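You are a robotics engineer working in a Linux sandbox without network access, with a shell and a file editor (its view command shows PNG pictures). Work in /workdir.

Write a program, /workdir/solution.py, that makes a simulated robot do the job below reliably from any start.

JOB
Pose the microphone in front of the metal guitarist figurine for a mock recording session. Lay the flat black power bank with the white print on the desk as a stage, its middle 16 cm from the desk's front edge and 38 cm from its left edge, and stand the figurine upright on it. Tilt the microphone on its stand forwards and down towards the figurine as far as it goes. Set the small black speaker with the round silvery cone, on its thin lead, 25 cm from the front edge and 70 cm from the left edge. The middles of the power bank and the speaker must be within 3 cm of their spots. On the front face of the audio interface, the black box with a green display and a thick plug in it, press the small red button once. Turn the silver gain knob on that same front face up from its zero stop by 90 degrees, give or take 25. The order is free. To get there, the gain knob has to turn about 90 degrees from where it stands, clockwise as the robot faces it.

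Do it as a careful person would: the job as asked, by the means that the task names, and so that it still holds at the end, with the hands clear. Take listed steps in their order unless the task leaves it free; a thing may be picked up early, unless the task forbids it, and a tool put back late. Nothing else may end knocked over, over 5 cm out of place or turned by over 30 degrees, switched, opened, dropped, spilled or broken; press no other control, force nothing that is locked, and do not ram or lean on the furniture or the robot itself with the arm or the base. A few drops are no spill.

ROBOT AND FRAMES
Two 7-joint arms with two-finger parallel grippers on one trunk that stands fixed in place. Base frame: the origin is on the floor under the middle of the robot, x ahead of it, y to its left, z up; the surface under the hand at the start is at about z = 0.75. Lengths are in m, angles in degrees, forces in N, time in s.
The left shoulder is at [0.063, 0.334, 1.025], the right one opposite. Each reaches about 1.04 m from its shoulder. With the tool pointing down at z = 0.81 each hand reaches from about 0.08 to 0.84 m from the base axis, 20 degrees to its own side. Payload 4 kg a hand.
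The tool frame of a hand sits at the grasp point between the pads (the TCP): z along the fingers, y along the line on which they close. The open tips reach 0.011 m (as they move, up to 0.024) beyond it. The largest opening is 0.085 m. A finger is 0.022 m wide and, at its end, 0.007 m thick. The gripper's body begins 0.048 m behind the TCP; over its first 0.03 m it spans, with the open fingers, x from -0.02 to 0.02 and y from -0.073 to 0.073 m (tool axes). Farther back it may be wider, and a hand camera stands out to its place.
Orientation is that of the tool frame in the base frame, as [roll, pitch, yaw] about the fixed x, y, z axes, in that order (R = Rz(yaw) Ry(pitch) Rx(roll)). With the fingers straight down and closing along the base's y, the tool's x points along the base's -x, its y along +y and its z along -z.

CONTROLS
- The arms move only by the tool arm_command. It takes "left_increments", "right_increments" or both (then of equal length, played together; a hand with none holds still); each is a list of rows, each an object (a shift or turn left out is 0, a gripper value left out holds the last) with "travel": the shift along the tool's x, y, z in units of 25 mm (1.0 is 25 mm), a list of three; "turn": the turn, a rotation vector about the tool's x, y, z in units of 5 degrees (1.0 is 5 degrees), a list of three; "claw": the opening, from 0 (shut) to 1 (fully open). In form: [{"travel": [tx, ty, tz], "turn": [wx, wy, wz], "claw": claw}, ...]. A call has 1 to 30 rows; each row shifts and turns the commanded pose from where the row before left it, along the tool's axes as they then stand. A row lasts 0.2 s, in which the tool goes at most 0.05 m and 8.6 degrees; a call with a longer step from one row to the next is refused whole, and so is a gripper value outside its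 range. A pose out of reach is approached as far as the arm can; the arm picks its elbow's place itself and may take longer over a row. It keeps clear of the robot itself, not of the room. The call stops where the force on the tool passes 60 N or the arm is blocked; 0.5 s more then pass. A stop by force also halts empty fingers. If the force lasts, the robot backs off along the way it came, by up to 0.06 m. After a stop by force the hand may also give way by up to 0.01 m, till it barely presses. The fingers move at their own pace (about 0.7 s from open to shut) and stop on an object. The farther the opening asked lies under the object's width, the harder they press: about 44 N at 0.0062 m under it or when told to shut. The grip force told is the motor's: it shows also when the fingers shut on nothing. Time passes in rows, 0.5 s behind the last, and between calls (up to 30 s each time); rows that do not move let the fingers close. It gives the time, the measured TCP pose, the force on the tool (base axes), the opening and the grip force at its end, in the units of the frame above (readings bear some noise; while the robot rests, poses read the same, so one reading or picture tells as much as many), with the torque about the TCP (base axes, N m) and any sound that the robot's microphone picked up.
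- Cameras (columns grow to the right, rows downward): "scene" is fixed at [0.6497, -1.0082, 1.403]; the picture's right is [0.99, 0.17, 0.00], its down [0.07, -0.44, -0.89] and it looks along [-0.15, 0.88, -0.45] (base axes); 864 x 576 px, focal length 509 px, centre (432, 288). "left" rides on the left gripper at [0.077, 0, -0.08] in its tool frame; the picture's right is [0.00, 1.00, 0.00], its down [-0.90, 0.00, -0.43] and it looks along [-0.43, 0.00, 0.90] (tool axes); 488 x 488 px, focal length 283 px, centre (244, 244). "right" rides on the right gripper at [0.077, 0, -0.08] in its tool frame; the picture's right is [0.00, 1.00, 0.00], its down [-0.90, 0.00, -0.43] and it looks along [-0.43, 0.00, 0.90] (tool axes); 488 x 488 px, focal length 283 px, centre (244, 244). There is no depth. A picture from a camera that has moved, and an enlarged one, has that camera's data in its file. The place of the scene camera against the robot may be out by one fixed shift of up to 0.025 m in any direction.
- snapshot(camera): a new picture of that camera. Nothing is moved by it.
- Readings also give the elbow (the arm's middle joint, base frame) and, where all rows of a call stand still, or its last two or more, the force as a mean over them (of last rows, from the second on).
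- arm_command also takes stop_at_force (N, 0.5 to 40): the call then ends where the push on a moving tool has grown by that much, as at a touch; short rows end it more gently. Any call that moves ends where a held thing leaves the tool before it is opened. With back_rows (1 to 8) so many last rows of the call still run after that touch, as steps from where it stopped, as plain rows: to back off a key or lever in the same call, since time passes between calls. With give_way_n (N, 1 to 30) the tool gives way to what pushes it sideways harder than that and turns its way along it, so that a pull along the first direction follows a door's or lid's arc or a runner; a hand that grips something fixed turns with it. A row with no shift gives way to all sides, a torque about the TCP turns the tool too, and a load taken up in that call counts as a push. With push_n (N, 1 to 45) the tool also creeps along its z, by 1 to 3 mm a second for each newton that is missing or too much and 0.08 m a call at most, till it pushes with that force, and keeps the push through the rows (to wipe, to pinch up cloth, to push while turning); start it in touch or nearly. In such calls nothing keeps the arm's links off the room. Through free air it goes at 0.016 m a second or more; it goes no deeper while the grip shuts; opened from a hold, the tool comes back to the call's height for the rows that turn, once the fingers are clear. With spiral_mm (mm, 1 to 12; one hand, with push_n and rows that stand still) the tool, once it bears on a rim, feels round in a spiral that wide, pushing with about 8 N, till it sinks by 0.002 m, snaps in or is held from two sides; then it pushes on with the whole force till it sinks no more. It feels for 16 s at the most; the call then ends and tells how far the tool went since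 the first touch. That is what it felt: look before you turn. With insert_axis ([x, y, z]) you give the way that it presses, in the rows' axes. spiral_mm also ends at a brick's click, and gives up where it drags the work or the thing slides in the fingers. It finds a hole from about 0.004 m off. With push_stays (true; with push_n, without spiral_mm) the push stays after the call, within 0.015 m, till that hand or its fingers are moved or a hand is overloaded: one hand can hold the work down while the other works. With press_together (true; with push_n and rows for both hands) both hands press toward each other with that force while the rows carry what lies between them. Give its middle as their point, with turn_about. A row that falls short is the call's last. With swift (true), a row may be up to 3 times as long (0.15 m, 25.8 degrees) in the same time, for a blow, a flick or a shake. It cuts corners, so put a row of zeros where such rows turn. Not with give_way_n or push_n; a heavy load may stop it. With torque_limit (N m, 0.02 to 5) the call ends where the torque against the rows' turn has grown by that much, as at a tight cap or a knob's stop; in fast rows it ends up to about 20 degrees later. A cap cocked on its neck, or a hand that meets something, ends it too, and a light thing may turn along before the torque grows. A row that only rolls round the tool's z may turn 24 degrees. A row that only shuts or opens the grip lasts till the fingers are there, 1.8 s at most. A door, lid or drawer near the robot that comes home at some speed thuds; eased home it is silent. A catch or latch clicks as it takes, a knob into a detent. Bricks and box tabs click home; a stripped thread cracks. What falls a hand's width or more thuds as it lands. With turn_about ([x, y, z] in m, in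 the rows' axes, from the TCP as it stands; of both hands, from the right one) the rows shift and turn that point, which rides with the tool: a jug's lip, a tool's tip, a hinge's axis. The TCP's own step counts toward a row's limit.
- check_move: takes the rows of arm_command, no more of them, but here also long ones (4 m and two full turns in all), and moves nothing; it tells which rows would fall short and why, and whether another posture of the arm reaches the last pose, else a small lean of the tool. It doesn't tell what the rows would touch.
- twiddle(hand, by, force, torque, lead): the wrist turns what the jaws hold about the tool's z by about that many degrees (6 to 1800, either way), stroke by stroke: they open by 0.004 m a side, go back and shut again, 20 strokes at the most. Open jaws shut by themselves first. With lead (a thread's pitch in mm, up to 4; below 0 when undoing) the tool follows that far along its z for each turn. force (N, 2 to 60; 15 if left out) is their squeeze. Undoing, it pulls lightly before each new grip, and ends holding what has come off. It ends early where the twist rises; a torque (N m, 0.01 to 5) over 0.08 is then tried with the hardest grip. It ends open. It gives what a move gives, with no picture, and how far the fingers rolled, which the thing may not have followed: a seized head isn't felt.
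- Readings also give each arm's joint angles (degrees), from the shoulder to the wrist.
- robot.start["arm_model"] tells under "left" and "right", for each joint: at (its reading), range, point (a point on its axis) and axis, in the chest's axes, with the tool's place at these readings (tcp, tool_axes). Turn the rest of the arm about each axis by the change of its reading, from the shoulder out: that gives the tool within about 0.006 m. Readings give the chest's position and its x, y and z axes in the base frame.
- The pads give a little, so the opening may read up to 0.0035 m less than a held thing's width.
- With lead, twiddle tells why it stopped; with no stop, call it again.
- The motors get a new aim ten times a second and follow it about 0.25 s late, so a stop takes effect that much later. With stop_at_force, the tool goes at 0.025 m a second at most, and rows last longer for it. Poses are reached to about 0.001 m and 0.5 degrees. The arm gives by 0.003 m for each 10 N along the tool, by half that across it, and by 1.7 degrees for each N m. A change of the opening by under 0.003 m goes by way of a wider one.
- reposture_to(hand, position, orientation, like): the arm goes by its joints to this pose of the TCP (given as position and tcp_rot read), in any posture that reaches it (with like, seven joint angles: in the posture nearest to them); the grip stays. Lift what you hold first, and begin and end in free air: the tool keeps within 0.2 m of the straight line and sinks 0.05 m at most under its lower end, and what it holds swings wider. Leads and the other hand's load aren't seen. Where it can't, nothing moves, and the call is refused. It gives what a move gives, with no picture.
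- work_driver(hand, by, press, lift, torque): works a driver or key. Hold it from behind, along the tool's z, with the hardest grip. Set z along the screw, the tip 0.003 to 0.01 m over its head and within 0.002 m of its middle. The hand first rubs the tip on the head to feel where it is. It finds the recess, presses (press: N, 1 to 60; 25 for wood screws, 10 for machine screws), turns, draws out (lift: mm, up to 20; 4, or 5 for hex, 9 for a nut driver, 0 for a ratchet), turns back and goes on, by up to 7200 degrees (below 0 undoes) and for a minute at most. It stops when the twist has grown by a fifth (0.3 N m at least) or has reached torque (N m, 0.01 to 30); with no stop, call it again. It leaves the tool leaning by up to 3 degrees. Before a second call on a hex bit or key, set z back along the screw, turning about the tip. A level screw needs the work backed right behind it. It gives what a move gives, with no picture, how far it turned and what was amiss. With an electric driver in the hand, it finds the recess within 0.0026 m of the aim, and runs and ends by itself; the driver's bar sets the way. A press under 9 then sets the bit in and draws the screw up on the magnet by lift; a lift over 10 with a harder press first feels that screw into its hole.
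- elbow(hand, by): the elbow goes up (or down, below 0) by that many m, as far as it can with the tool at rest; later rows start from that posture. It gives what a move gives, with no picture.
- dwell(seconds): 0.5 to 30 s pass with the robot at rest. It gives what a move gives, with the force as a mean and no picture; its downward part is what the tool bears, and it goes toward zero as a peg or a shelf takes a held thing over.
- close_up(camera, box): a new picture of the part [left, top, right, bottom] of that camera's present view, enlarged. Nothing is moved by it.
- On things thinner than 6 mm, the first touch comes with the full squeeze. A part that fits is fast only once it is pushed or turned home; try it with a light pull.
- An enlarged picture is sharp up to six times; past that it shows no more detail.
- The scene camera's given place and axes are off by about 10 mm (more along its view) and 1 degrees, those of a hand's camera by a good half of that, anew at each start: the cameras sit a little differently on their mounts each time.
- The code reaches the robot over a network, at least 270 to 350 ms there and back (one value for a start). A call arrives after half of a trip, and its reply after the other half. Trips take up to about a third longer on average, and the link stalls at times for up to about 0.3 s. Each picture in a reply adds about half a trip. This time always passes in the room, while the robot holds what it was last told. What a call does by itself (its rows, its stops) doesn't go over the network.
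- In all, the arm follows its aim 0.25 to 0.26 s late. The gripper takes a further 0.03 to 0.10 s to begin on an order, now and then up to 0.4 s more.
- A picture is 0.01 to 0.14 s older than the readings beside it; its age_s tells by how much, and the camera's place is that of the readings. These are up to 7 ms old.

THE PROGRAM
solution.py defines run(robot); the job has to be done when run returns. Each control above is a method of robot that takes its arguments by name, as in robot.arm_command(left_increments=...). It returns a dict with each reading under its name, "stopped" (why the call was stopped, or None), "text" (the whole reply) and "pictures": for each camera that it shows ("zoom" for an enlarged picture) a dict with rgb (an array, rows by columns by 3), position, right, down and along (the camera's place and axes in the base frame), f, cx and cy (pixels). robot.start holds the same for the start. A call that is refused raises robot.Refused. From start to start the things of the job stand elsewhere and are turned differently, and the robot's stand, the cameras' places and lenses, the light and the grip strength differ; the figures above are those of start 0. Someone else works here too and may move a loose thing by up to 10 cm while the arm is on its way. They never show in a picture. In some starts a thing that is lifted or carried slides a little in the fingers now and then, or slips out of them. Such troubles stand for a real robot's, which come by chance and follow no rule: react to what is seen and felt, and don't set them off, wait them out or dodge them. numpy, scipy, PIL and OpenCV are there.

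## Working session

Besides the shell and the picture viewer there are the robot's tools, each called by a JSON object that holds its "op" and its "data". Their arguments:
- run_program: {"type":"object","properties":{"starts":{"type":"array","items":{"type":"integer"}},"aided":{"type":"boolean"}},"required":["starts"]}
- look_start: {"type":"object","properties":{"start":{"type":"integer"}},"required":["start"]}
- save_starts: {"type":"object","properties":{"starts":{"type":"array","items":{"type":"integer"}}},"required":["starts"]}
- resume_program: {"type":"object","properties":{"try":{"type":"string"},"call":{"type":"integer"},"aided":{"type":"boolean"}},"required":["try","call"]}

Start 0 reads:
clock: 0.0
left_position: [0.3692, 0.0715, 1.2438]
left_tcp_rot: [-180.0, 0.0, -180.0]
left_contact_force: [1.1, 0.4, 0.0]
left_ft_torque: [0.01, 0.04, 0.0]
left_width: 0.0852
left_grip_force: 0.2
left_joint angles: [33.8, 16.1, -9.8, 50.9, 3.0, 113.2, 138.0]
left_elbow: [0.1605, 0.272, 1.4282]
right_position: [0.337, -0.1671, 1.2439]
right_tcp_rot: [180.0, 0.0, -180.0]
right_contact_force: [0.7, 0.2, 0.7]
right_ft_torque: [0.01, -0.03, -0.03]
right_width: 0.0849
right_grip_force: 0.1
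right_joint angles: [30.0, 3.6, -0.2, 66.2, 0.0, 110.2, 149.8]
right_elbow: [0.0866, -0.3198, 1.4425]
chest position: [-0.0001, -0.0002, 1.0246]
chest axes: [[1.0, -0.0002, 0.0], [0.0002, 1.0, 0.0], [0.0, 0.0, 1.0]]
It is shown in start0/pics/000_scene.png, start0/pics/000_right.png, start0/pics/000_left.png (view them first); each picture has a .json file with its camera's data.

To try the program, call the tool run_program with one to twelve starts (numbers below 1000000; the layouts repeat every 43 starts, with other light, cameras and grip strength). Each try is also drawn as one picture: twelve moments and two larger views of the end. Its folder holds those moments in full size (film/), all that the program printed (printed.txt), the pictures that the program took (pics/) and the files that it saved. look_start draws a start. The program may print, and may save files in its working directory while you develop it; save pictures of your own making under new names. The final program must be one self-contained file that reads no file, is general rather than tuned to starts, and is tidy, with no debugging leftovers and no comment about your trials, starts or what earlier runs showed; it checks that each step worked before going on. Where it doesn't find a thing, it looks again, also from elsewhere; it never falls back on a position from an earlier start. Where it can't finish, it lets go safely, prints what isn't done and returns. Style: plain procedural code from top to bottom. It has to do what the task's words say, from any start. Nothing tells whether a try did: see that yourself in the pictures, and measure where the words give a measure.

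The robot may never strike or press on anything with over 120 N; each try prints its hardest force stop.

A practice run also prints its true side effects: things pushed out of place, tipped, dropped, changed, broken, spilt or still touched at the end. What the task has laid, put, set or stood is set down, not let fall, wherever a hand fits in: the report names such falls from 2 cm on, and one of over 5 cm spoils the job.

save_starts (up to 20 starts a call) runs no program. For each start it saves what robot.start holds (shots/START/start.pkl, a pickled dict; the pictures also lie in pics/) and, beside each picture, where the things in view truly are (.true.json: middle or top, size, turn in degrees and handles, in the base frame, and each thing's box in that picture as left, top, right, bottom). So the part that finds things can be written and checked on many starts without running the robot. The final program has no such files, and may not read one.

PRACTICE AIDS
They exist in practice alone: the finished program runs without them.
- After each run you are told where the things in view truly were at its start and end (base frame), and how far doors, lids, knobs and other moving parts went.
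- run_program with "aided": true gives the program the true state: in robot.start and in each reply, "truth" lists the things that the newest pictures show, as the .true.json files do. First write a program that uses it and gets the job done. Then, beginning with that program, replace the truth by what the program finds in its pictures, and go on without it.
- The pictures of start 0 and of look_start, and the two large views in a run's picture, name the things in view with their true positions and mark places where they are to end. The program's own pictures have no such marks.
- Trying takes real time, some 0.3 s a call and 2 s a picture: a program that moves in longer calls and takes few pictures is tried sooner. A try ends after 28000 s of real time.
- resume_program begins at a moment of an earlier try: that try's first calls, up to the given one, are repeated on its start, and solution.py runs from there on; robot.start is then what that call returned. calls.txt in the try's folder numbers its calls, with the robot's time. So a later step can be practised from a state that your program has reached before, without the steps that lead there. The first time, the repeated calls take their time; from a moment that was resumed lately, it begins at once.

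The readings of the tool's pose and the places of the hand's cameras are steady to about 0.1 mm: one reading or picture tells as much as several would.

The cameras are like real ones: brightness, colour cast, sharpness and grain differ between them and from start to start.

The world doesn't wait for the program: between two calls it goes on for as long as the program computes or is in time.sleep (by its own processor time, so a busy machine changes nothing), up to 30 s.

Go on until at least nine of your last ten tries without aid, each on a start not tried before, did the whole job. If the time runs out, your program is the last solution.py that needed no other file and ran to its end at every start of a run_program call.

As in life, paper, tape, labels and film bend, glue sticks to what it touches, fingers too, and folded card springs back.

```bash
cd /workdir; ls -laR . | head -50; cat start0/pics/*.json; nproc; python3 -V; pip list 2>/dev/null | head -50
```

```text
.:
total 16
drwxr-xr-x  4 agent agent 4096 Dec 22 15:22 .
drwxr-xr-x 22 root  root  4096 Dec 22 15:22 ..
drwxr-xr-x  2 agent agent 4096 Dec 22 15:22 pics
drwxr-xr-x  3 agent agent 4096 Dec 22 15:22 start0

./pics:
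total 8
drwxr-xr-x 2 agent agent 4096 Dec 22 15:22 .
drwxr-xr-x 4 agent agent 4096 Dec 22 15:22 ..

./start0:
total 12
drwxr-xr-x 3 agent agent 4096 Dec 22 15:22 .
drwxr-xr-x 4 agent agent 4096 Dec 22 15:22 ..
drwxr-xr-x 2 agent agent 4096 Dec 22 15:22 pics

./start0/pics:
total 1304
drwxr-xr-x 2 agent agent   4096 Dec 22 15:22 .
drwxr-xr-x 3 agent agent   4096 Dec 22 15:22 ..
-rw-r--r-- 1 agent agent    193 Jan  1  1970 000_left.json
-rw-r--r-- 1 agent agent 330649 Jan  1  1970 000_left.png
-rw-r--r-- 1 agent agent    195 Jan  1  1970 000_right.json
-rw-r--r-- 1 agent agent 320701 Jan  1  1970 000_right.png
-rw-r--r-- 1 agent agent    195 Jan  1  1970 000_scene.json
-rw-r--r-- 1 agent agent 658489 Jan  1  1970 000_scene.png
{"position": [0.2921, 0.0708, 1.3243], "right": [0.0006, 1.0, 0.0012], "down": [0.9023, -0.0011, 0.431], "along": [0.431, 0.0009, -0.9023], "f": 283.0, "cx": 244.0, "cy": 244.0, "age_s": 0.047}{"position": [0.2607, -0.1665, 1.3227], "right": [0.0002, 1.0, 0.0012], "down": [0.9025, -0.0007, 0.4307], "along": [0.4307, 0.001, -0.9025], "f": 283.0, "cx": 244.0, "cy": 244.0, "age_s": 0.029}{"position": [0.6497, -1.0082, 1.403], "right": [0.9862, 0.1655, 0.0], "down": [0.0745, -0.444, -0.8929], "along": [-0.1478, 0.8806, -0.4502], "f": 508.7, "cx": 432.0, "cy": 288.0, "age_s": 0.05}2
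Python 3.13.15
```

View /workdir/start0/pics/000_scene.png

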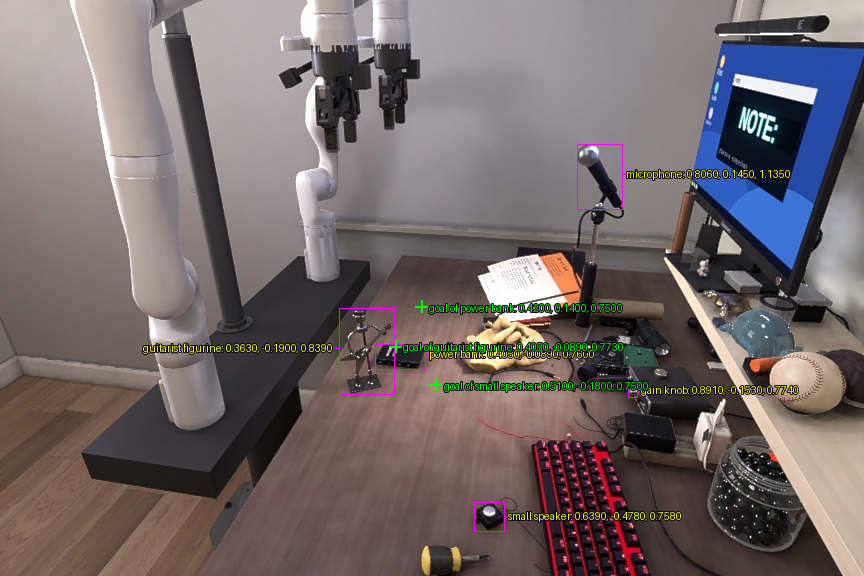

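View /workdir/start0/pics/000_right.png

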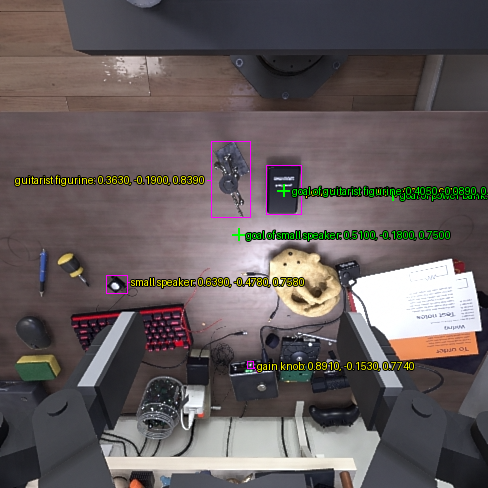

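View /workdir/start0/pics/000_left.png

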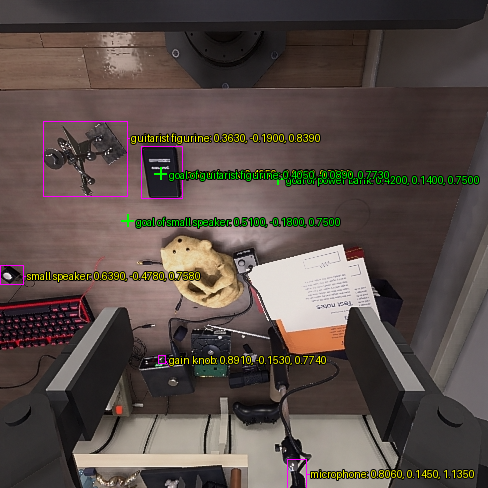

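{"op": "save_starts", "data": {"starts": [0,1,2,3,4,5,6,7,8,9,10,11,12,13,14,15,16,17,18,19]}}

```text
shots/0: start.pkl, pics/000_scene.true.json, pics/000_right.true.json, pics/000_left.true.json
shots/1: start.pkl, pics/000_scene.true.json, pics/000_right.true.json, pics/000_left.true.json
shots/2: start.pkl, pics/000_scene.true.json, pics/000_right.true.json, pics/000_left.true.json
shots/3: start.pkl, pics/000_scene.true.json, pics/000_right.true.json, pics/000_left.true.json
shots/4: start.pkl, pics/000_scene.true.json, pics/000_right.true.json, pics/000_left.true.json
shots/5: start.pkl, pics/000_scene.true.json, pics/000_right.true.json, pics/000_left.true.json
shots/6: start.pkl, pics/000_scene.true.json, pics/000_right.true.json, pics/000_left.true.json
shots/7: start.pkl, pics/000_scene.true.json, pics/000_right.true.json, pics/000_left.true.json
shots/8: start.pkl, pics/000_scene.true.json, pics/000_right.true.json, pics/000_left.true.json
shots/9: start.pkl, pics/000_scene.true.json, pics/000_right.true.json, pics/000_left.true.json
shots/10: start.pkl, pics/000_scene.true.json, pics/000_right.true.json, pics/000_left.true.json
shots/11: start.pkl, pics/000_scene.true.json, pics/000_right.true.json, pics/000_left.true.json
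shots/12: start.pkl, pics/000_scene.true.json, pics/000_right.true.json, pics/000_left.true.json
shots/13: start.pkl, pics/000_scene.true.json, pics/000_right.true.json, pics/000_left.true.json
shots/14: start.pkl, pics/000_scene.true.json, pics/000_right.true.json, pics/000_left.true.json
shots/15: start.pkl, pics/000_scene.true.json, pics/000_right.true.json, pics/000_left.true.json
shots/16: start.pkl, pics/000_scene.true.json, pics/000_right.true.json, pics/000_left.true.json
shots/17: start.pkl, pics/000_scene.true.json, pics/000_right.true.json, pics/000_left.true.json
shots/18: start.pkl, pics/000_scene.true.json, pics/000_right.true.json, pics/000_left.true.json
shots/19: start.pkl, pics/000_scene.true.json, pics/000_right.true.json, pics/000_left.true.json
```

```bash
cd /workdir; ls -R shots/0; cat shots/0/pics/*scene*.true.json; python3 -c "
import pickle
d=pickle.load(open('shots/0/start.pkl','rb'))
for k,v in d.items():
    if k!='pictures': print(k,':',v)
"; python3 -c "
import cv2,scipy,numpy,PIL;print(cv2.__version__,scipy.__version__,numpy.__version__,PIL.__version__)"; python3 -c "import torch"; python3 -c "import sklearn"; python3 -c "import matplotlib"; free -g; which gcc g++ cc
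```

```text
shots/0:
pics
start.pkl

shots/0/pics:
000_left.json
000_left.png
000_left.true.json
000_right.json
000_right.png
000_right.true.json
000_scene.json
000_scene.png
000_scene.true.json
{"time_s": 0.0, "things": [{"name": "power bank", "centre": [0.405, -0.089, 0.76], "size": [0.066, 0.1, 0.02], "yaw": -90.0, "tilt": 0, "foot_top_z": [0.75, 0.77], "box": [375, 344, 425, 369]}, {"name": "desk front strip", "top": [0.405, -0.35, 0.75], "size": [1.2, 0.25], "yaw": -90.0}, {"name": "guitarist figurine", "centre": [0.363, -0.19, 0.839], "size": [0.104, 0.069, 0.177], "yaw": 5.0, "tilt": 0, "foot_top_z": [0.75, 0.927], "box": [339, 308, 394, 394]}, {"name": "microphone", "centre": [0.806, 0.145, 1.135], "handles": [[0.808, 0.146, 1.134]], "moves": "turns", "axis": [0.3, -0.95, 0.0], "pivot": [0.82, 0.149, 1.058], "now": -20.0, "shut_open": [-25.0, 25.0], "box": [577, 144, 622, 209]}, {"name": "gain knob", "centre": [0.891, -0.153, 0.774], "handles": [[0.89, -0.153, 0.774]], "moves": "turns", "axis": [0.99, 0.16, 0.0], "pivot": [0.897, -0.152, 0.774], "now": 0.0, "shut_open": [0.0, 270.0], "box": [628, 389, 637, 397]}, {"name": "small speaker", "centre": [0.639, -0.478, 0.758], "size": [0.044, 0.031, 0.016], "yaw": -139.0, "tilt": 0, "foot_top_z": [0.75, 0.766], "box": [474, 502, 504, 531]}]}stopped : None
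text : clock: 0.0
left_position: [0.3692, 0.0715, 1.2438]
left_tcp_rot: [-180.0, 0.0, -180.0]
left_contact_force: [1.1, 0.4, 0.0]
left_ft_torque: [0.01, 0.04, 0.0]
left_width: 0.0852
left_grip_force: 0.2
left_joint angles: [33.8, 16.1, -9.8, 50.9, 3.0, 113.2, 138.0]
left_elbow: [0.1605, 0.272, 1.4282]
right_position: [0.337, -0.1671, 1.2439]
right_tcp_rot: [180.0, 0.0, -180.0]
right_contact_force: [0.7, 0.2, 0.7]
right_ft_torque: [0.01, -0.03, -0.03]
right_width: 0.0849
right_grip_force: 0.1
right_joint angles: [30.0, 3.6, -0.2, 66.2, 0.0, 110.2, 149.8]
right_elbow: [0.0866, -0.3198, 1.4425]
chest position: [-0.0001, -0.0002, 1.0246]
chest axes: [[1.0, -0.0002, 0.0], [0.0002, 1.0, 0.0], [0.0, 0.0, 1.0]]
clock : 0.0
left_position : [0.3692, 0.0715, 1.2438]
left_tcp_rot : [-180.0, 0.0, -180.0]
left_contact_force : [1.1, 0.4, 0.0]
left_ft_torque : [0.01, 0.04, 0.0]
left_width : 0.0852
left_grip_force : 0.2
left_joint angles : [33.8, 16.1, -9.8, 50.9, 3.0, 113.2, 138.0]
left_elbow : [0.1605, 0.272, 1.4282]
right_position : [0.337, -0.1671, 1.2439]
right_tcp_rot : [180.0, 0.0, -180.0]
right_contact_force : [0.7, 0.2, 0.7]
right_ft_torque : [0.01, -0.03, -0.03]
right_width : 0.0849
right_grip_force : 0.1
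right_joint angles : [30.0, 3.6, -0.2, 66.2, 0.0, 110.2, 149.8]
right_elbow : [0.0866, -0.3198, 1.4425]
chest position : [-0.0001, -0.0002, 1.0246]
chest axes : [[1.0, -0.0002, 0.0], [0.0002, 1.0, 0.0], [0.0, 0.0, 1.0]]
arm_model : {'left': {'at': [33.79, 16.12, -9.83, 50.91, 2.98, 113.16, 137.95], 'range': [[-175.0, 175.0], [-126.0, 126.0], [-175.0, 175.0], [2.0, 145.0], [-175.0, 175.0], [-117.0, 117.0], [-175.0, 175.0]], 'point': [[0.06, 0.33, -0.1284], [0.063, 0.3345, 0.0], [0.1151, 0.3073, 0.2021], [0.1592, 0.2702, 0.4045], [0.2971, 0.1371, 0.4869], [0.3692, 0.0717, 0.5285], [0.3692, 0.0716, 0.3611]], 'axis': [[0.0, 0.0, -1.0], [0.5562, 0.8311, 0.0], [0.2307, -0.1544, 0.9607], [0.6844, 0.7276, -0.0474], [0.6823, -0.6161, 0.3935], [0.6701, 0.7423, 0.0003], [0.0003, 0.0001, -1.0]], 'slides': [False, False, False, False, False, False, False], 'tcp': [0.3692, 0.0716, 0.219], 'tool_axes': [[-1.0, 0.0004, -0.0003], [0.0004, 1.0, 0.0001], [0.0003, 0.0001, -1.0]]}, 'right': {'at': [29.98, 3.6, -0.25, 66.19, 0.01, 110.22, 149.77], 'range': [[-175.0, 175.0], [-126.0, 126.0], [-175.0, 175.0], [2.0, 145.0], [-175.0, 175.0], [-117.0, 117.0], [-175.0, 175.0]], 'point': [[0.06, -0.33, -0.1284], [0.0627, -0.3347, 0.0], [0.0773, -0.3336, 0.21], [0.0855, -0.3215, 0.4199], [0.2513, -0.2175, 0.4919], [0.3371, -0.1673, 0.5285], [0.337, -0.1672, 0.3611]], 'axis': [[0.0, 0.0, 1.0], [-0.4997, 0.8662, 0.0], [-0.0543, -0.0313, -0.998], [-0.5034, 0.864, 0.0003], [-0.8109, -0.4723, -0.3455], [-0.5033, 0.8641, 0.0], [0.0001, 0.0, 1.0]], 'slides': [False, False, False, False, False, False, False], 'tcp': [0.337, -0.1672, 0.219], 'tool_axes': [[-1.0, 0.0002, 0.0001], [0.0002, 1.0, 0.0], [-0.0001, 0.0, -1.0]]}}
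4.12.0 1.16.1 2.3.5 12.3.0
               total        used        free      shared  buff/cache   available
Mem:               3           0           3           0           0           3
Swap:              0           0           0Traceback (most recent call last):
  File "<string>", line 1, in <module>
    import torch
ModuleNotFoundError: No module named 'torch'
Traceback (most recent call last):
  File "<string>", line 1, in <module>
    import sklearn
ModuleNotFoundError: No module named 'sklearn'
Traceback (most recent call last):
  File "<string>", line 1, in <module>
    import matplotlib
ModuleNotFoundError: No module named 'matplotlib'
which: no gcc in (/usr/local/sbin:/usr/local/bin:/usr/sbin:/usr/bin:/sbin:/bin)
which: no g++ in (/usr/local/sbin:/usr/local/bin:/usr/sbin:/usr/bin:/sbin:/bin)
which: no cc in (/usr/local/sbin:/usr/local/bin:/usr/sbin:/usr/bin:/sbin:/bin)
```

```bash
cd /workdir; python3 -c "
import json,pickle
for s in range(20):
    t=json.load(open(f'shots/{s}/pics/000_scene.true.json'))['things']
    d=pickle.load(open(f'shots/{s}/start.pkl','rb'))
    print(s, d['left_position'], d['right_position'], d['pictures']['scene']['position'], d['pictures']['scene']['f'], d['pictures']['left']['f'], d['chest position'])
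    for x in t:
        print('   ',{k:v for k,v in x.items() if k not in('box','shut_open','moves','handles')})
"
python3 -c "
from PIL import Image
for k in range(2):
  W=Image.new('RGB',(864*2,576*3))
  for i in range(6):
    W.paste(Image.open(f'/workdir/shots/{i+6*k}/pics/000_scene.png'),(864*(i%2),576*(i//2)))
  W.save(f'/workdir/pics/m{k}.png')
"
```

```text
0 [0.3692, 0.0715, 1.2438] [0.337, -0.1671, 1.2439] [ 0.6497 -1.0082  1.403 ] 508.7 283.0 [-0.0001, -0.0002, 1.0246]
    {'name': 'power bank', 'centre': [0.405, -0.089, 0.76], 'size': [0.066, 0.1, 0.02], 'yaw': -90.0, 'tilt': 0, 'foot_top_z': [0.75, 0.77]}
    {'name': 'desk front strip', 'top': [0.405, -0.35, 0.75], 'size': [1.2, 0.25], 'yaw': -90.0}
    {'name': 'guitarist figurine', 'centre': [0.363, -0.19, 0.839], 'size': [0.104, 0.069, 0.177], 'yaw': 5.0, 'tilt': 0, 'foot_top_z': [0.75, 0.927]}
    {'name': 'microphone', 'centre': [0.806, 0.145, 1.135], 'axis': [0.3, -0.95, 0.0], 'pivot': [0.82, 0.149, 1.058], 'now': -20.0}
    {'name': 'gain knob', 'centre': [0.891, -0.153, 0.774], 'axis': [0.99, 0.16, 0.0], 'pivot': [0.897, -0.152, 0.774], 'now': 0.0}
    {'name': 'small speaker', 'centre': [0.639, -0.478, 0.758], 'size': [0.044, 0.031, 0.016], 'yaw': -139.0, 'tilt': 0, 'foot_top_z': [0.75, 0.766]}
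1 [0.3495, 0.1391, 1.2437] [0.325, -0.1899, 1.2438] [ 0.1206 -0.8468  1.2512] 618.4 283.0 [-0.0, -0.0, 1.0249]
    {'name': 'power bank', 'centre': [0.411, -0.012, 0.76], 'size': [0.066, 0.1, 0.02], 'yaw': -90.0, 'tilt': 0, 'foot_top_z': [0.75, 0.77]}
    {'name': 'desk front strip', 'top': [0.405, -0.3, 0.75], 'size': [1.2, 0.25], 'yaw': -90.0}
    {'name': 'guitarist figurine', 'centre': [0.452, -0.163, 0.839], 'size': [0.104, 0.069, 0.177], 'yaw': -147.0, 'tilt': 0, 'foot_top_z': [0.75, 0.927]}
    {'name': 'microphone', 'centre': [0.806, 0.195, 1.135], 'axis': [0.3, -0.95, 0.0], 'pivot': [0.82, 0.199, 1.058], 'now': -20.0}
    {'name': 'gain knob', 'centre': [0.891, -0.103, 0.774], 'axis': [0.99, 0.16, 0.0], 'pivot': [0.897, -0.102, 0.774], 'now': 0.0}
    {'name': 'small speaker', 'centre': [0.622, -0.339, 0.758], 'size': [0.044, 0.031, 0.016], 'yaw': 106.0, 'tilt': 0, 'foot_top_z': [0.75, 0.766]}
2 [0.3456, 0.1486, 1.2439] [0.337, -0.167, 1.244] [ 0.9417 -0.927   1.1924] 541.6 283.0 [-0.0001, -0.0, 1.0249]
    {'name': 'power bank', 'centre': [0.382, 0.151, 0.76], 'size': [0.066, 0.1, 0.02], 'yaw': -90.0, 'tilt': 0, 'foot_top_z': [0.75, 0.77]}
    {'name': 'desk front strip', 'top': [0.405, -0.35, 0.75], 'size': [1.2, 0.25], 'yaw': -90.0}
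    {'name': 'guitarist figurine', 'centre': [0.418, -0.131, 0.839], 'size': [0.104, 0.069, 0.177], 'yaw': -22.0, 'tilt': 0, 'foot_top_z': [0.75, 0.927]}
    {'name': 'microphone', 'centre': [0.806, 0.145, 1.135], 'axis': [0.3, -0.95, 0.0], 'pivot': [0.82, 0.149, 1.058], 'now': -20.0}
    {'name': 'gain knob', 'centre': [0.891, -0.153, 0.774], 'axis': [0.99, 0.16, 0.0], 'pivot': [0.897, -0.152, 0.774], 'now': 0.0}
    {'name': 'small speaker', 'centre': [0.638, -0.435, 0.758], 'size': [0.044, 0.031, 0.016], 'yaw': 33.0, 'tilt': 0, 'foot_top_z': [0.75, 0.766]}
3 [0.3304, 0.1797, 1.2439] [0.3407, -0.1596, 1.2686] [ 1.034  -1.1038  1.4818] 791.3 283.0 [0.0, 0.0001, 1.0247]
    {'name': 'power bank', 'centre': [0.375, 0.061, 0.76], 'size': [0.066, 0.1, 0.02], 'yaw': -90.0, 'tilt': 0, 'foot_top_z': [0.75, 0.77]}
    {'name': 'desk front strip', 'top': [0.405, -0.3, 0.75], 'size': [1.2, 0.25], 'yaw': -90.0}
    {'name': 'guitarist figurine', 'centre': [0.386, -0.118, 0.839], 'size': [0.104, 0.069, 0.177], 'yaw': -21.0, 'tilt': 0, 'foot_top_z': [0.75, 0.927]}
    {'name': 'microphone', 'centre': [0.806, 0.195, 1.135], 'axis': [0.3, -0.95, 0.0], 'pivot': [0.82, 0.199, 1.058], 'now': -20.0}
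    {'name': 'gain knob', 'centre': [0.891, -0.103, 0.774], 'axis': [0.99, 0.16, 0.0], 'pivot': [0.897, -0.102, 0.774], 'now': 0.0}
    {'name': 'small speaker', 'centre': [0.557, -0.271, 0.758], 'size': [0.044, 0.031, 0.016], 'yaw': -7.0, 'tilt': 0, 'foot_top_z': [0.75, 0.766]}
4 [0.346, 0.1475, 1.2439] [0.3445, -0.1511, 1.2439] [ 0.5654 -0.8704  1.3203] 600.5 283.0 [0.0001, -0.0, 1.0248]
    {'name': 'power bank', 'centre': [0.434, 0.112, 0.76], 'size': [0.066, 0.1, 0.02], 'yaw': -90.0, 'tilt': 0, 'foot_top_z': [0.75, 0.77]}
    {'name': 'desk front strip', 'top': [0.455, -0.25, 0.75], 'size': [1.2, 0.25], 'yaw': -90.0}
    {'name': 'guitarist figurine', 'centre': [0.391, -0.044, 0.839], 'size': [0.104, 0.069, 0.177], 'yaw': -63.0, 'tilt': 0, 'foot_top_z': [0.75, 0.927]}
    {'name': 'microphone', 'centre': [0.856, 0.245, 1.135], 'axis': [0.3, -0.95, 0.0], 'pivot': [0.87, 0.249, 1.058], 'now': -20.0}
    {'name': 'gain knob', 'centre': [0.941, -0.053, 0.774], 'axis': [0.99, 0.16, 0.0], 'pivot': [0.947, -0.052, 0.774], 'now': 0.0}
    {'name': 'small speaker', 'centre': [0.655, -0.202, 0.758], 'size': [0.044, 0.031, 0.016], 'yaw': 100.0, 'tilt': 0, 'foot_top_z': [0.75, 0.766]}
5 [0.3452, 0.1496, 1.2438] [0.3312, -0.1783, 1.2438] [ 0.8911 -0.7776  1.3646] 567.9 283.0 [-0.0, -0.0, 1.0247]
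    {'name': 'power bank', 'centre': [0.398, -0.034, 0.76], 'size': [0.066, 0.1, 0.02], 'yaw': -90.0, 'tilt': 0, 'foot_top_z': [0.75, 0.77]}
    {'name': 'desk front strip', 'top': [0.405, -0.3, 0.75], 'size': [1.2, 0.25], 'yaw': -90.0}
    {'name': 'guitarist figurine', 'centre': [0.404, -0.139, 0.839], 'size': [0.104, 0.069, 0.177], 'yaw': 4.0, 'tilt': 0, 'foot_top_z': [0.75, 0.927]}
    {'name': 'microphone', 'centre': [0.806, 0.195, 1.135], 'axis': [0.3, -0.95, 0.0], 'pivot': [0.82, 0.199, 1.058], 'now': -20.0}
    {'name': 'gain knob', 'centre': [0.891, -0.103, 0.774], 'axis': [0.99, 0.16, 0.0], 'pivot': [0.897, -0.102, 0.774], 'now': 0.0}
    {'name': 'small speaker', 'centre': [0.657, -0.205, 0.758], 'size': [0.044, 0.031, 0.016], 'yaw': -99.0, 'tilt': 0, 'foot_top_z': [0.75, 0.766]}
6 [0.3352, 0.1708, 1.2735] [0.3521, -0.1325, 1.2439] [ 0.9722 -0.7795  1.1893] 575.5 283.0 [-0.0, -0.0001, 1.0248]
    {'name': 'power bank', 'centre': [0.403, -0.016, 0.76], 'size': [0.066, 0.1, 0.02], 'yaw': -90.0, 'tilt': 0, 'foot_top_z': [0.75, 0.77]}
    {'name': 'desk front strip', 'top': [0.405, -0.3, 0.75], 'size': [1.2, 0.25], 'yaw': -90.0}
    {'name': 'guitarist figurine', 'centre': [0.43, -0.147, 0.839], 'size': [0.104, 0.069, 0.177], 'yaw': -124.0, 'tilt': 0, 'foot_top_z': [0.75, 0.927]}
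    {'name': 'microphone', 'centre': [0.806, 0.195, 1.135], 'axis': [0.3, -0.95, 0.0], 'pivot': [0.82, 0.199, 1.058], 'now': -20.0}
    {'name': 'phantom power button', 'centre': [0.899, -0.124, 0.774], 'axis': [0.99, 0.16, 0.0], 'now': -0.0}
    {'name': 'gain knob', 'centre': [0.891, -0.103, 0.774], 'axis': [0.99, 0.16, 0.0], 'pivot': [0.897, -0.102, 0.774], 'now': 0.0}
    {'name': 'small speaker', 'centre': [0.68, -0.197, 0.758], 'size': [0.044, 0.031, 0.016], 'yaw': 145.0, 'tilt': 0, 'foot_top_z': [0.75, 0.766]}
7 [0.346, 0.1478, 1.244] [0.3681, -0.0779, 1.2439] [ 0.8633 -0.756   1.3937] 534.4 283.0 [-0.0001, 0.0001, 1.0248]
    {'name': 'power bank', 'centre': [0.413, 0.176, 0.76], 'size': [0.066, 0.1, 0.02], 'yaw': -90.0, 'tilt': 0, 'foot_top_z': [0.75, 0.77]}
    {'name': 'desk front strip', 'top': [0.355, -0.25, 0.75], 'size': [1.2, 0.25], 'yaw': -90.0}
    {'name': 'guitarist figurine', 'centre': [0.366, -0.09, 0.839], 'size': [0.104, 0.069, 0.177], 'yaw': -112.0, 'tilt': 0, 'foot_top_z': [0.75, 0.927]}
    {'name': 'microphone', 'centre': [0.756, 0.245, 1.135], 'axis': [0.3, -0.95, 0.0], 'pivot': [0.77, 0.249, 1.058], 'now': -20.0}
    {'name': 'gain knob', 'centre': [0.841, -0.053, 0.774], 'axis': [0.99, 0.16, 0.0], 'pivot': [0.847, -0.052, 0.774], 'now': 0.0}
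    {'name': 'small speaker', 'centre': [0.573, -0.274, 0.758], 'size': [0.044, 0.031, 0.016], 'yaw': -73.0, 'tilt': 0, 'foot_top_z': [0.75, 0.766]}
8 [0.3352, 0.1708, 1.2439] [0.3688, -0.074, 1.244] [ 0.9484 -0.6495  1.4216] 544.7 283.0 [0.0, 0.0001, 1.0248]
    {'name': 'power bank', 'centre': [0.45, 0.19, 0.76], 'size': [0.066, 0.1, 0.02], 'yaw': -90.0, 'tilt': 0, 'foot_top_z': [0.75, 0.77]}
    {'name': 'desk front strip', 'top': [0.405, -0.25, 0.75], 'size': [1.2, 0.25], 'yaw': -90.0}
    {'name': 'guitarist figurine', 'centre': [0.425, -0.065, 0.839], 'size': [0.104, 0.069, 0.177], 'yaw': -66.0, 'tilt': 0, 'foot_top_z': [0.75, 0.927]}
    {'name': 'microphone', 'centre': [0.806, 0.245, 1.135], 'axis': [0.3, -0.95, 0.0], 'pivot': [0.82, 0.249, 1.058], 'now': -20.0}
    {'name': 'gain knob', 'centre': [0.891, -0.053, 0.774], 'axis': [0.99, 0.16, 0.0], 'pivot': [0.897, -0.052, 0.774], 'now': 0.0}
    {'name': 'small speaker', 'centre': [0.716, -0.069, 0.758], 'size': [0.044, 0.031, 0.016], 'yaw': 90.0, 'tilt': 0, 'foot_top_z': [0.75, 0.766]}
9 [0.3496, 0.1389, 1.2438] [0.3621, -0.1023, 1.2438] [ 0.7025 -1.2032  1.3622] 791.3 283.0 [-0.0, 0.0001, 1.0248]
    {'name': 'power bank', 'centre': [0.47, 0.161, 0.76], 'size': [0.066, 0.1, 0.02], 'yaw': -90.0, 'tilt': 0, 'foot_top_z': [0.75, 0.77]}
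    {'name': 'desk front strip', 'top': [0.455, -0.25, 0.75], 'size': [1.2, 0.25], 'yaw': -90.0}
    {'name': 'guitarist figurine', 'centre': [0.478, -0.099, 0.839], 'size': [0.104, 0.069, 0.177], 'yaw': 89.0, 'tilt': 0, 'foot_top_z': [0.75, 0.927]}
    {'name': 'microphone', 'centre': [0.856, 0.245, 1.135], 'axis': [0.3, -0.95, 0.0], 'pivot': [0.87, 0.249, 1.058], 'now': -20.0}
    {'name': 'gain knob', 'centre': [0.941, -0.052, 0.774], 'axis': [0.99, 0.16, 0.0], 'pivot': [0.947, -0.051, 0.774], 'now': 0.0}
    {'name': 'small speaker', 'centre': [0.612, -0.25, 0.758], 'size': [0.044, 0.031, 0.016], 'yaw': 69.0, 'tilt': 0, 'foot_top_z': [0.75, 0.766]}
10 [0.3519, 0.1333, 1.2439] [0.353, -0.1305, 1.2652] [ 0.4789 -0.9678  1.3998] 530.7 283.0 [-0.0001, 0.0, 1.0248]
    {'name': 'power bank', 'centre': [0.42, 0.09, 0.76], 'size': [0.066, 0.1, 0.02], 'yaw': -90.0, 'tilt': 0, 'foot_top_z': [0.75, 0.77]}
    {'name': 'desk front strip', 'top': [0.405, -0.3, 0.75], 'size': [1.2, 0.25], 'yaw': -90.0}
    {'name': 'guitarist figurine', 'centre': [0.425, -0.132, 0.839], 'size': [0.104, 0.069, 0.177], 'yaw': 127.0, 'tilt': 0, 'foot_top_z': [0.75, 0.927]}
    {'name': 'microphone', 'centre': [0.806, 0.195, 1.135], 'axis': [0.3, -0.95, 0.0], 'pivot': [0.82, 0.199, 1.058], 'now': -20.0}
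    {'name': 'gain knob', 'centre': [0.891, -0.103, 0.774], 'axis': [0.99, 0.16, 0.0], 'pivot': [0.897, -0.102, 0.774], 'now': 0.0}
    {'name': 'small speaker', 'centre': [0.625, -0.417, 0.758], 'size': [0.044, 0.031, 0.016], 'yaw': 58.0, 'tilt': 0, 'foot_top_z': [0.75, 0.766]}
11 [0.3464, 0.1464, 1.244] [0.3407, -0.1596, 1.2723] [ 0.7049 -0.8217  1.3254] 599.0 283.0 [0.0, 0.0001, 1.0248]
    {'name': 'power bank', 'centre': [0.381, 0.024, 0.76], 'size': [0.066, 0.1, 0.02], 'yaw': -90.0, 'tilt': 0, 'foot_top_z': [0.75, 0.77]}
    {'name': 'desk front strip', 'top': [0.355, -0.3, 0.75], 'size': [1.2, 0.25], 'yaw': -90.0}
    {'name': 'guitarist figurine', 'centre': [0.366, -0.099, 0.839], 'size': [0.104, 0.069, 0.177], 'yaw': 2.0, 'tilt': 0, 'foot_top_z': [0.75, 0.927]}
    {'name': 'microphone', 'centre': [0.756, 0.195, 1.135], 'axis': [0.3, -0.95, 0.0], 'pivot': [0.77, 0.199, 1.058], 'now': -20.0}
    {'name': 'phantom power button', 'centre': [0.849, -0.124, 0.774], 'axis': [0.99, 0.16, 0.0], 'now': -0.0}
    {'name': 'gain knob', 'centre': [0.841, -0.103, 0.774], 'axis': [0.99, 0.16, 0.0], 'pivot': [0.847, -0.102, 0.774], 'now': 0.0}
    {'name': 'small speaker', 'centre': [0.519, -0.159, 0.758], 'size': [0.044, 0.031, 0.016], 'yaw': -173.0, 'tilt': 0, 'foot_top_z': [0.75, 0.766]}
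12 [0.3481, 0.1427, 1.2439] [0.3543, -0.1268, 1.2439] [ 0.7839 -1.2231  1.4817] 770.2 283.0 [0.0001, 0.0, 1.0249]
    {'name': 'power bank', 'centre': [0.46, 0.132, 0.76], 'size': [0.066, 0.1, 0.02], 'yaw': -90.0, 'tilt': 0, 'foot_top_z': [0.75, 0.77]}
    {'name': 'desk front strip', 'top': [0.455, -0.3, 0.75], 'size': [1.2, 0.25], 'yaw': -90.0}
    {'name': 'guitarist figurine', 'centre': [0.491, -0.08, 0.839], 'size': [0.104, 0.069, 0.177], 'yaw': 7.0, 'tilt': 0, 'foot_top_z': [0.75, 0.927]}
    {'name': 'microphone', 'centre': [0.856, 0.195, 1.135], 'axis': [0.3, -0.95, 0.0], 'pivot': [0.87, 0.199, 1.058], 'now': -20.0}
    {'name': 'gain knob', 'centre': [0.941, -0.103, 0.774], 'axis': [0.99, 0.16, 0.0], 'pivot': [0.947, -0.102, 0.774], 'now': 0.0}
    {'name': 'small speaker', 'centre': [0.597, -0.323, 0.758], 'size': [0.044, 0.031, 0.016], 'yaw': -144.0, 'tilt': 0, 'foot_top_z': [0.75, 0.766]}
13 [0.3169, 0.2029, 1.2439] [0.3495, -0.1393, 1.2439] [ 0.8751 -0.8318  1.3781] 540.9 283.0 [-0.0002, 0.0001, 1.0247]
    {'name': 'power bank', 'centre': [0.4, 0.149, 0.76], 'size': [0.066, 0.1, 0.02], 'yaw': -90.0, 'tilt': 0, 'foot_top_z': [0.75, 0.77]}
    {'name': 'desk front strip', 'top': [0.405, -0.25, 0.75], 'size': [1.2, 0.25], 'yaw': -90.0}
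    {'name': 'guitarist figurine', 'centre': [0.396, 0.041, 0.839], 'size': [0.104, 0.069, 0.177], 'yaw': -48.0, 'tilt': 0, 'foot_top_z': [0.75, 0.927]}
    {'name': 'microphone', 'centre': [0.806, 0.245, 1.135], 'axis': [0.3, -0.95, 0.0], 'pivot': [0.82, 0.249, 1.058], 'now': -20.0}
    {'name': 'gain knob', 'centre': [0.891, -0.053, 0.774], 'axis': [0.99, 0.16, 0.0], 'pivot': [0.897, -0.052, 0.774], 'now': 0.0}
    {'name': 'small speaker', 'centre': [0.57, -0.339, 0.758], 'size': [0.044, 0.031, 0.016], 'yaw': 7.0, 'tilt': 0, 'foot_top_z': [0.75, 0.766]}
14 [0.3149, 0.2057, 1.244] [0.3521, -0.1322, 1.2438] [ 0.8985 -0.8199  1.2016] 573.3 283.0 [0.0001, -0.0001, 1.0249]
    {'name': 'power bank', 'centre': [0.368, 0.189, 0.76], 'size': [0.066, 0.1, 0.02], 'yaw': -90.0, 'tilt': 0, 'foot_top_z': [0.75, 0.77]}
    {'name': 'desk front strip', 'top': [0.405, -0.25, 0.75], 'size': [1.2, 0.25], 'yaw': -90.0}
    {'name': 'guitarist figurine', 'centre': [0.398, 0.019, 0.839], 'size': [0.104, 0.069, 0.177], 'yaw': 53.0, 'tilt': 0, 'foot_top_z': [0.75, 0.927]}
    {'name': 'microphone', 'centre': [0.806, 0.245, 1.135], 'axis': [0.3, -0.95, 0.0], 'pivot': [0.82, 0.249, 1.058], 'now': -20.0}
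    {'name': 'gain knob', 'centre': [0.891, -0.053, 0.774], 'axis': [0.99, 0.16, 0.0], 'pivot': [0.897, -0.052, 0.774], 'now': 0.0}
    {'name': 'small speaker', 'centre': [0.607, -0.263, 0.758], 'size': [0.044, 0.031, 0.016], 'yaw': -24.0, 'tilt': 0, 'foot_top_z': [0.75, 0.766]}
15 [0.3465, 0.1463, 1.2437] [0.3517, -0.1332, 1.2438] [ 0.9848 -0.7605  1.2475] 558.7 283.0 [0.0, -0.0001, 1.0247]
    {'name': 'power bank', 'centre': [0.4, 0.04, 0.76], 'size': [0.066, 0.1, 0.02], 'yaw': -90.0, 'tilt': 0, 'foot_top_z': [0.75, 0.77]}
    {'name': 'desk front strip', 'top': [0.405, -0.3, 0.75], 'size': [1.2, 0.25], 'yaw': -90.0}
    {'name': 'guitarist figurine', 'centre': [0.369, -0.142, 0.839], 'size': [0.104, 0.069, 0.177], 'yaw': 59.0, 'tilt': 0, 'foot_top_z': [0.75, 0.927]}
    {'name': 'microphone', 'centre': [0.806, 0.195, 1.135], 'axis': [0.3, -0.95, 0.0], 'pivot': [0.82, 0.199, 1.058], 'now': -20.0}
    {'name': 'phantom power button', 'centre': [0.899, -0.124, 0.774], 'axis': [0.99, 0.16, 0.0], 'now': -0.0}
    {'name': 'gain knob', 'centre': [0.891, -0.103, 0.774], 'axis': [0.99, 0.16, 0.0], 'pivot': [0.897, -0.102, 0.774], 'now': 0.0}
    {'name': 'small speaker', 'centre': [0.515, -0.178, 0.758], 'size': [0.044, 0.031, 0.016], 'yaw': 44.0, 'tilt': 0, 'foot_top_z': [0.75, 0.766]}
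16 [0.3217, 0.195, 1.2439] [0.3573, -0.1181, 1.2438] [ 1.0229 -0.6354  1.3686] 536.5 283.0 [-0.0, -0.0001, 1.0248]
    {'name': 'power bank', 'centre': [0.42, 0.186, 0.76], 'size': [0.066, 0.1, 0.02], 'yaw': -90.0, 'tilt': 0, 'foot_top_z': [0.75, 0.77]}
    {'name': 'desk front strip', 'top': [0.405, -0.25, 0.75], 'size': [1.2, 0.25], 'yaw': -90.0}
    {'name': 'guitarist figurine', 'centre': [0.389, -0.082, 0.839], 'size': [0.104, 0.069, 0.177], 'yaw': -135.0, 'tilt': 0, 'foot_top_z': [0.75, 0.927]}
    {'name': 'microphone', 'centre': [0.806, 0.245, 1.135], 'axis': [0.3, -0.95, 0.0], 'pivot': [0.82, 0.249, 1.058], 'now': -20.0}
    {'name': 'gain knob', 'centre': [0.891, -0.053, 0.774], 'axis': [0.99, 0.16, 0.0], 'pivot': [0.897, -0.052, 0.774], 'now': 0.0}
    {'name': 'small speaker', 'centre': [0.613, -0.111, 0.758], 'size': [0.044, 0.031, 0.016], 'yaw': -174.0, 'tilt': 0, 'foot_top_z': [0.75, 0.766]}
17 [0.3659, 0.0878, 1.2439] [0.3293, -0.1822, 1.2438] [ 0.7928 -1.2086  1.5128] 791.3 283.0 [0.0001, -0.0001, 1.0248]
    {'name': 'power bank', 'centre': [0.367, 0.0, 0.76], 'size': [0.066, 0.1, 0.02], 'yaw': -90.0, 'tilt': 0, 'foot_top_z': [0.75, 0.77]}
    {'name': 'desk front strip', 'top': [0.405, -0.35, 0.75], 'size': [1.2, 0.25], 'yaw': -90.0}
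    {'name': 'guitarist figurine', 'centre': [0.396, -0.174, 0.839], 'size': [0.104, 0.069, 0.177], 'yaw': 116.0, 'tilt': 0, 'foot_top_z': [0.75, 0.927]}
    {'name': 'microphone', 'centre': [0.806, 0.145, 1.135], 'axis': [0.3, -0.95, 0.0], 'pivot': [0.82, 0.149, 1.058], 'now': -20.0}
    {'name': 'gain knob', 'centre': [0.891, -0.153, 0.774], 'axis': [0.99, 0.16, 0.0], 'pivot': [0.897, -0.152, 0.774], 'now': 0.0}
    {'name': 'small speaker', 'centre': [0.585, -0.272, 0.758], 'size': [0.044, 0.031, 0.016], 'yaw': -109.0, 'tilt': 0, 'foot_top_z': [0.75, 0.766]}
18 [0.3396, 0.162, 1.2437] [0.3382, -0.1644, 1.2438] [ 0.6574 -0.8703  1.4313] 621.2 283.0 [0.0001, 0.0, 1.0248]
    {'name': 'power bank', 'centre': [0.42, 0.07, 0.76], 'size': [0.066, 0.1, 0.02], 'yaw': -90.0, 'tilt': 0, 'foot_top_z': [0.75, 0.77]}
    {'name': 'desk front strip', 'top': [0.455, -0.35, 0.75], 'size': [1.2, 0.25], 'yaw': -90.0}
    {'name': 'guitarist figurine', 'centre': [0.447, -0.178, 0.839], 'size': [0.104, 0.069, 0.177], 'yaw': -76.0, 'tilt': 0, 'foot_top_z': [0.75, 0.927]}
    {'name': 'microphone', 'centre': [0.856, 0.145, 1.135], 'axis': [0.3, -0.95, 0.0], 'pivot': [0.87, 0.149, 1.058], 'now': -20.0}
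    {'name': 'phantom power button', 'centre': [0.949, -0.174, 0.774], 'axis': [0.99, 0.16, 0.0], 'now': -0.0}
    {'name': 'gain knob', 'centre': [0.941, -0.153, 0.774], 'axis': [0.99, 0.16, 0.0], 'pivot': [0.947, -0.152, 0.774], 'now': 0.0}
    {'name': 'small speaker', 'centre': [0.735, -0.18, 0.758], 'size': [0.044, 0.031, 0.016], 'yaw': 30.0, 'tilt': 0, 'foot_top_z': [0.75, 0.766]}
19 [0.3217, 0.1949, 1.2438] [0.3603, -0.1076, 1.2439] [ 0.8917 -0.7037  1.3347] 560.2 283.0 [0.0, 0.0001, 1.0248]
    {'name': 'power bank', 'centre': [0.345, 0.127, 0.76], 'size': [0.066, 0.1, 0.02], 'yaw': -90.0, 'tilt': 0, 'foot_top_z': [0.75, 0.77]}
    {'name': 'desk front strip', 'top': [0.355, -0.25, 0.75], 'size': [1.2, 0.25], 'yaw': -90.0}
    {'name': 'guitarist figurine', 'centre': [0.387, -0.037, 0.839], 'size': [0.104, 0.069, 0.177], 'yaw': 145.0, 'tilt': 0, 'foot_top_z': [0.75, 0.927]}
    {'name': 'microphone', 'centre': [0.756, 0.245, 1.135], 'axis': [0.3, -0.95, 0.0], 'pivot': [0.77, 0.249, 1.058], 'now': -20.0}
    {'name': 'gain knob', 'centre': [0.841, -0.053, 0.774], 'axis': [0.99, 0.16, 0.0], 'pivot': [0.847, -0.052, 0.774], 'now': 0.0}
    {'name': 'small speaker', 'centre': [0.584, -0.129, 0.758], 'size': [0.044, 0.031, 0.016], 'yaw': -160.0, 'tilt': 0, 'foot_top_z': [0.75, 0.766]}
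```

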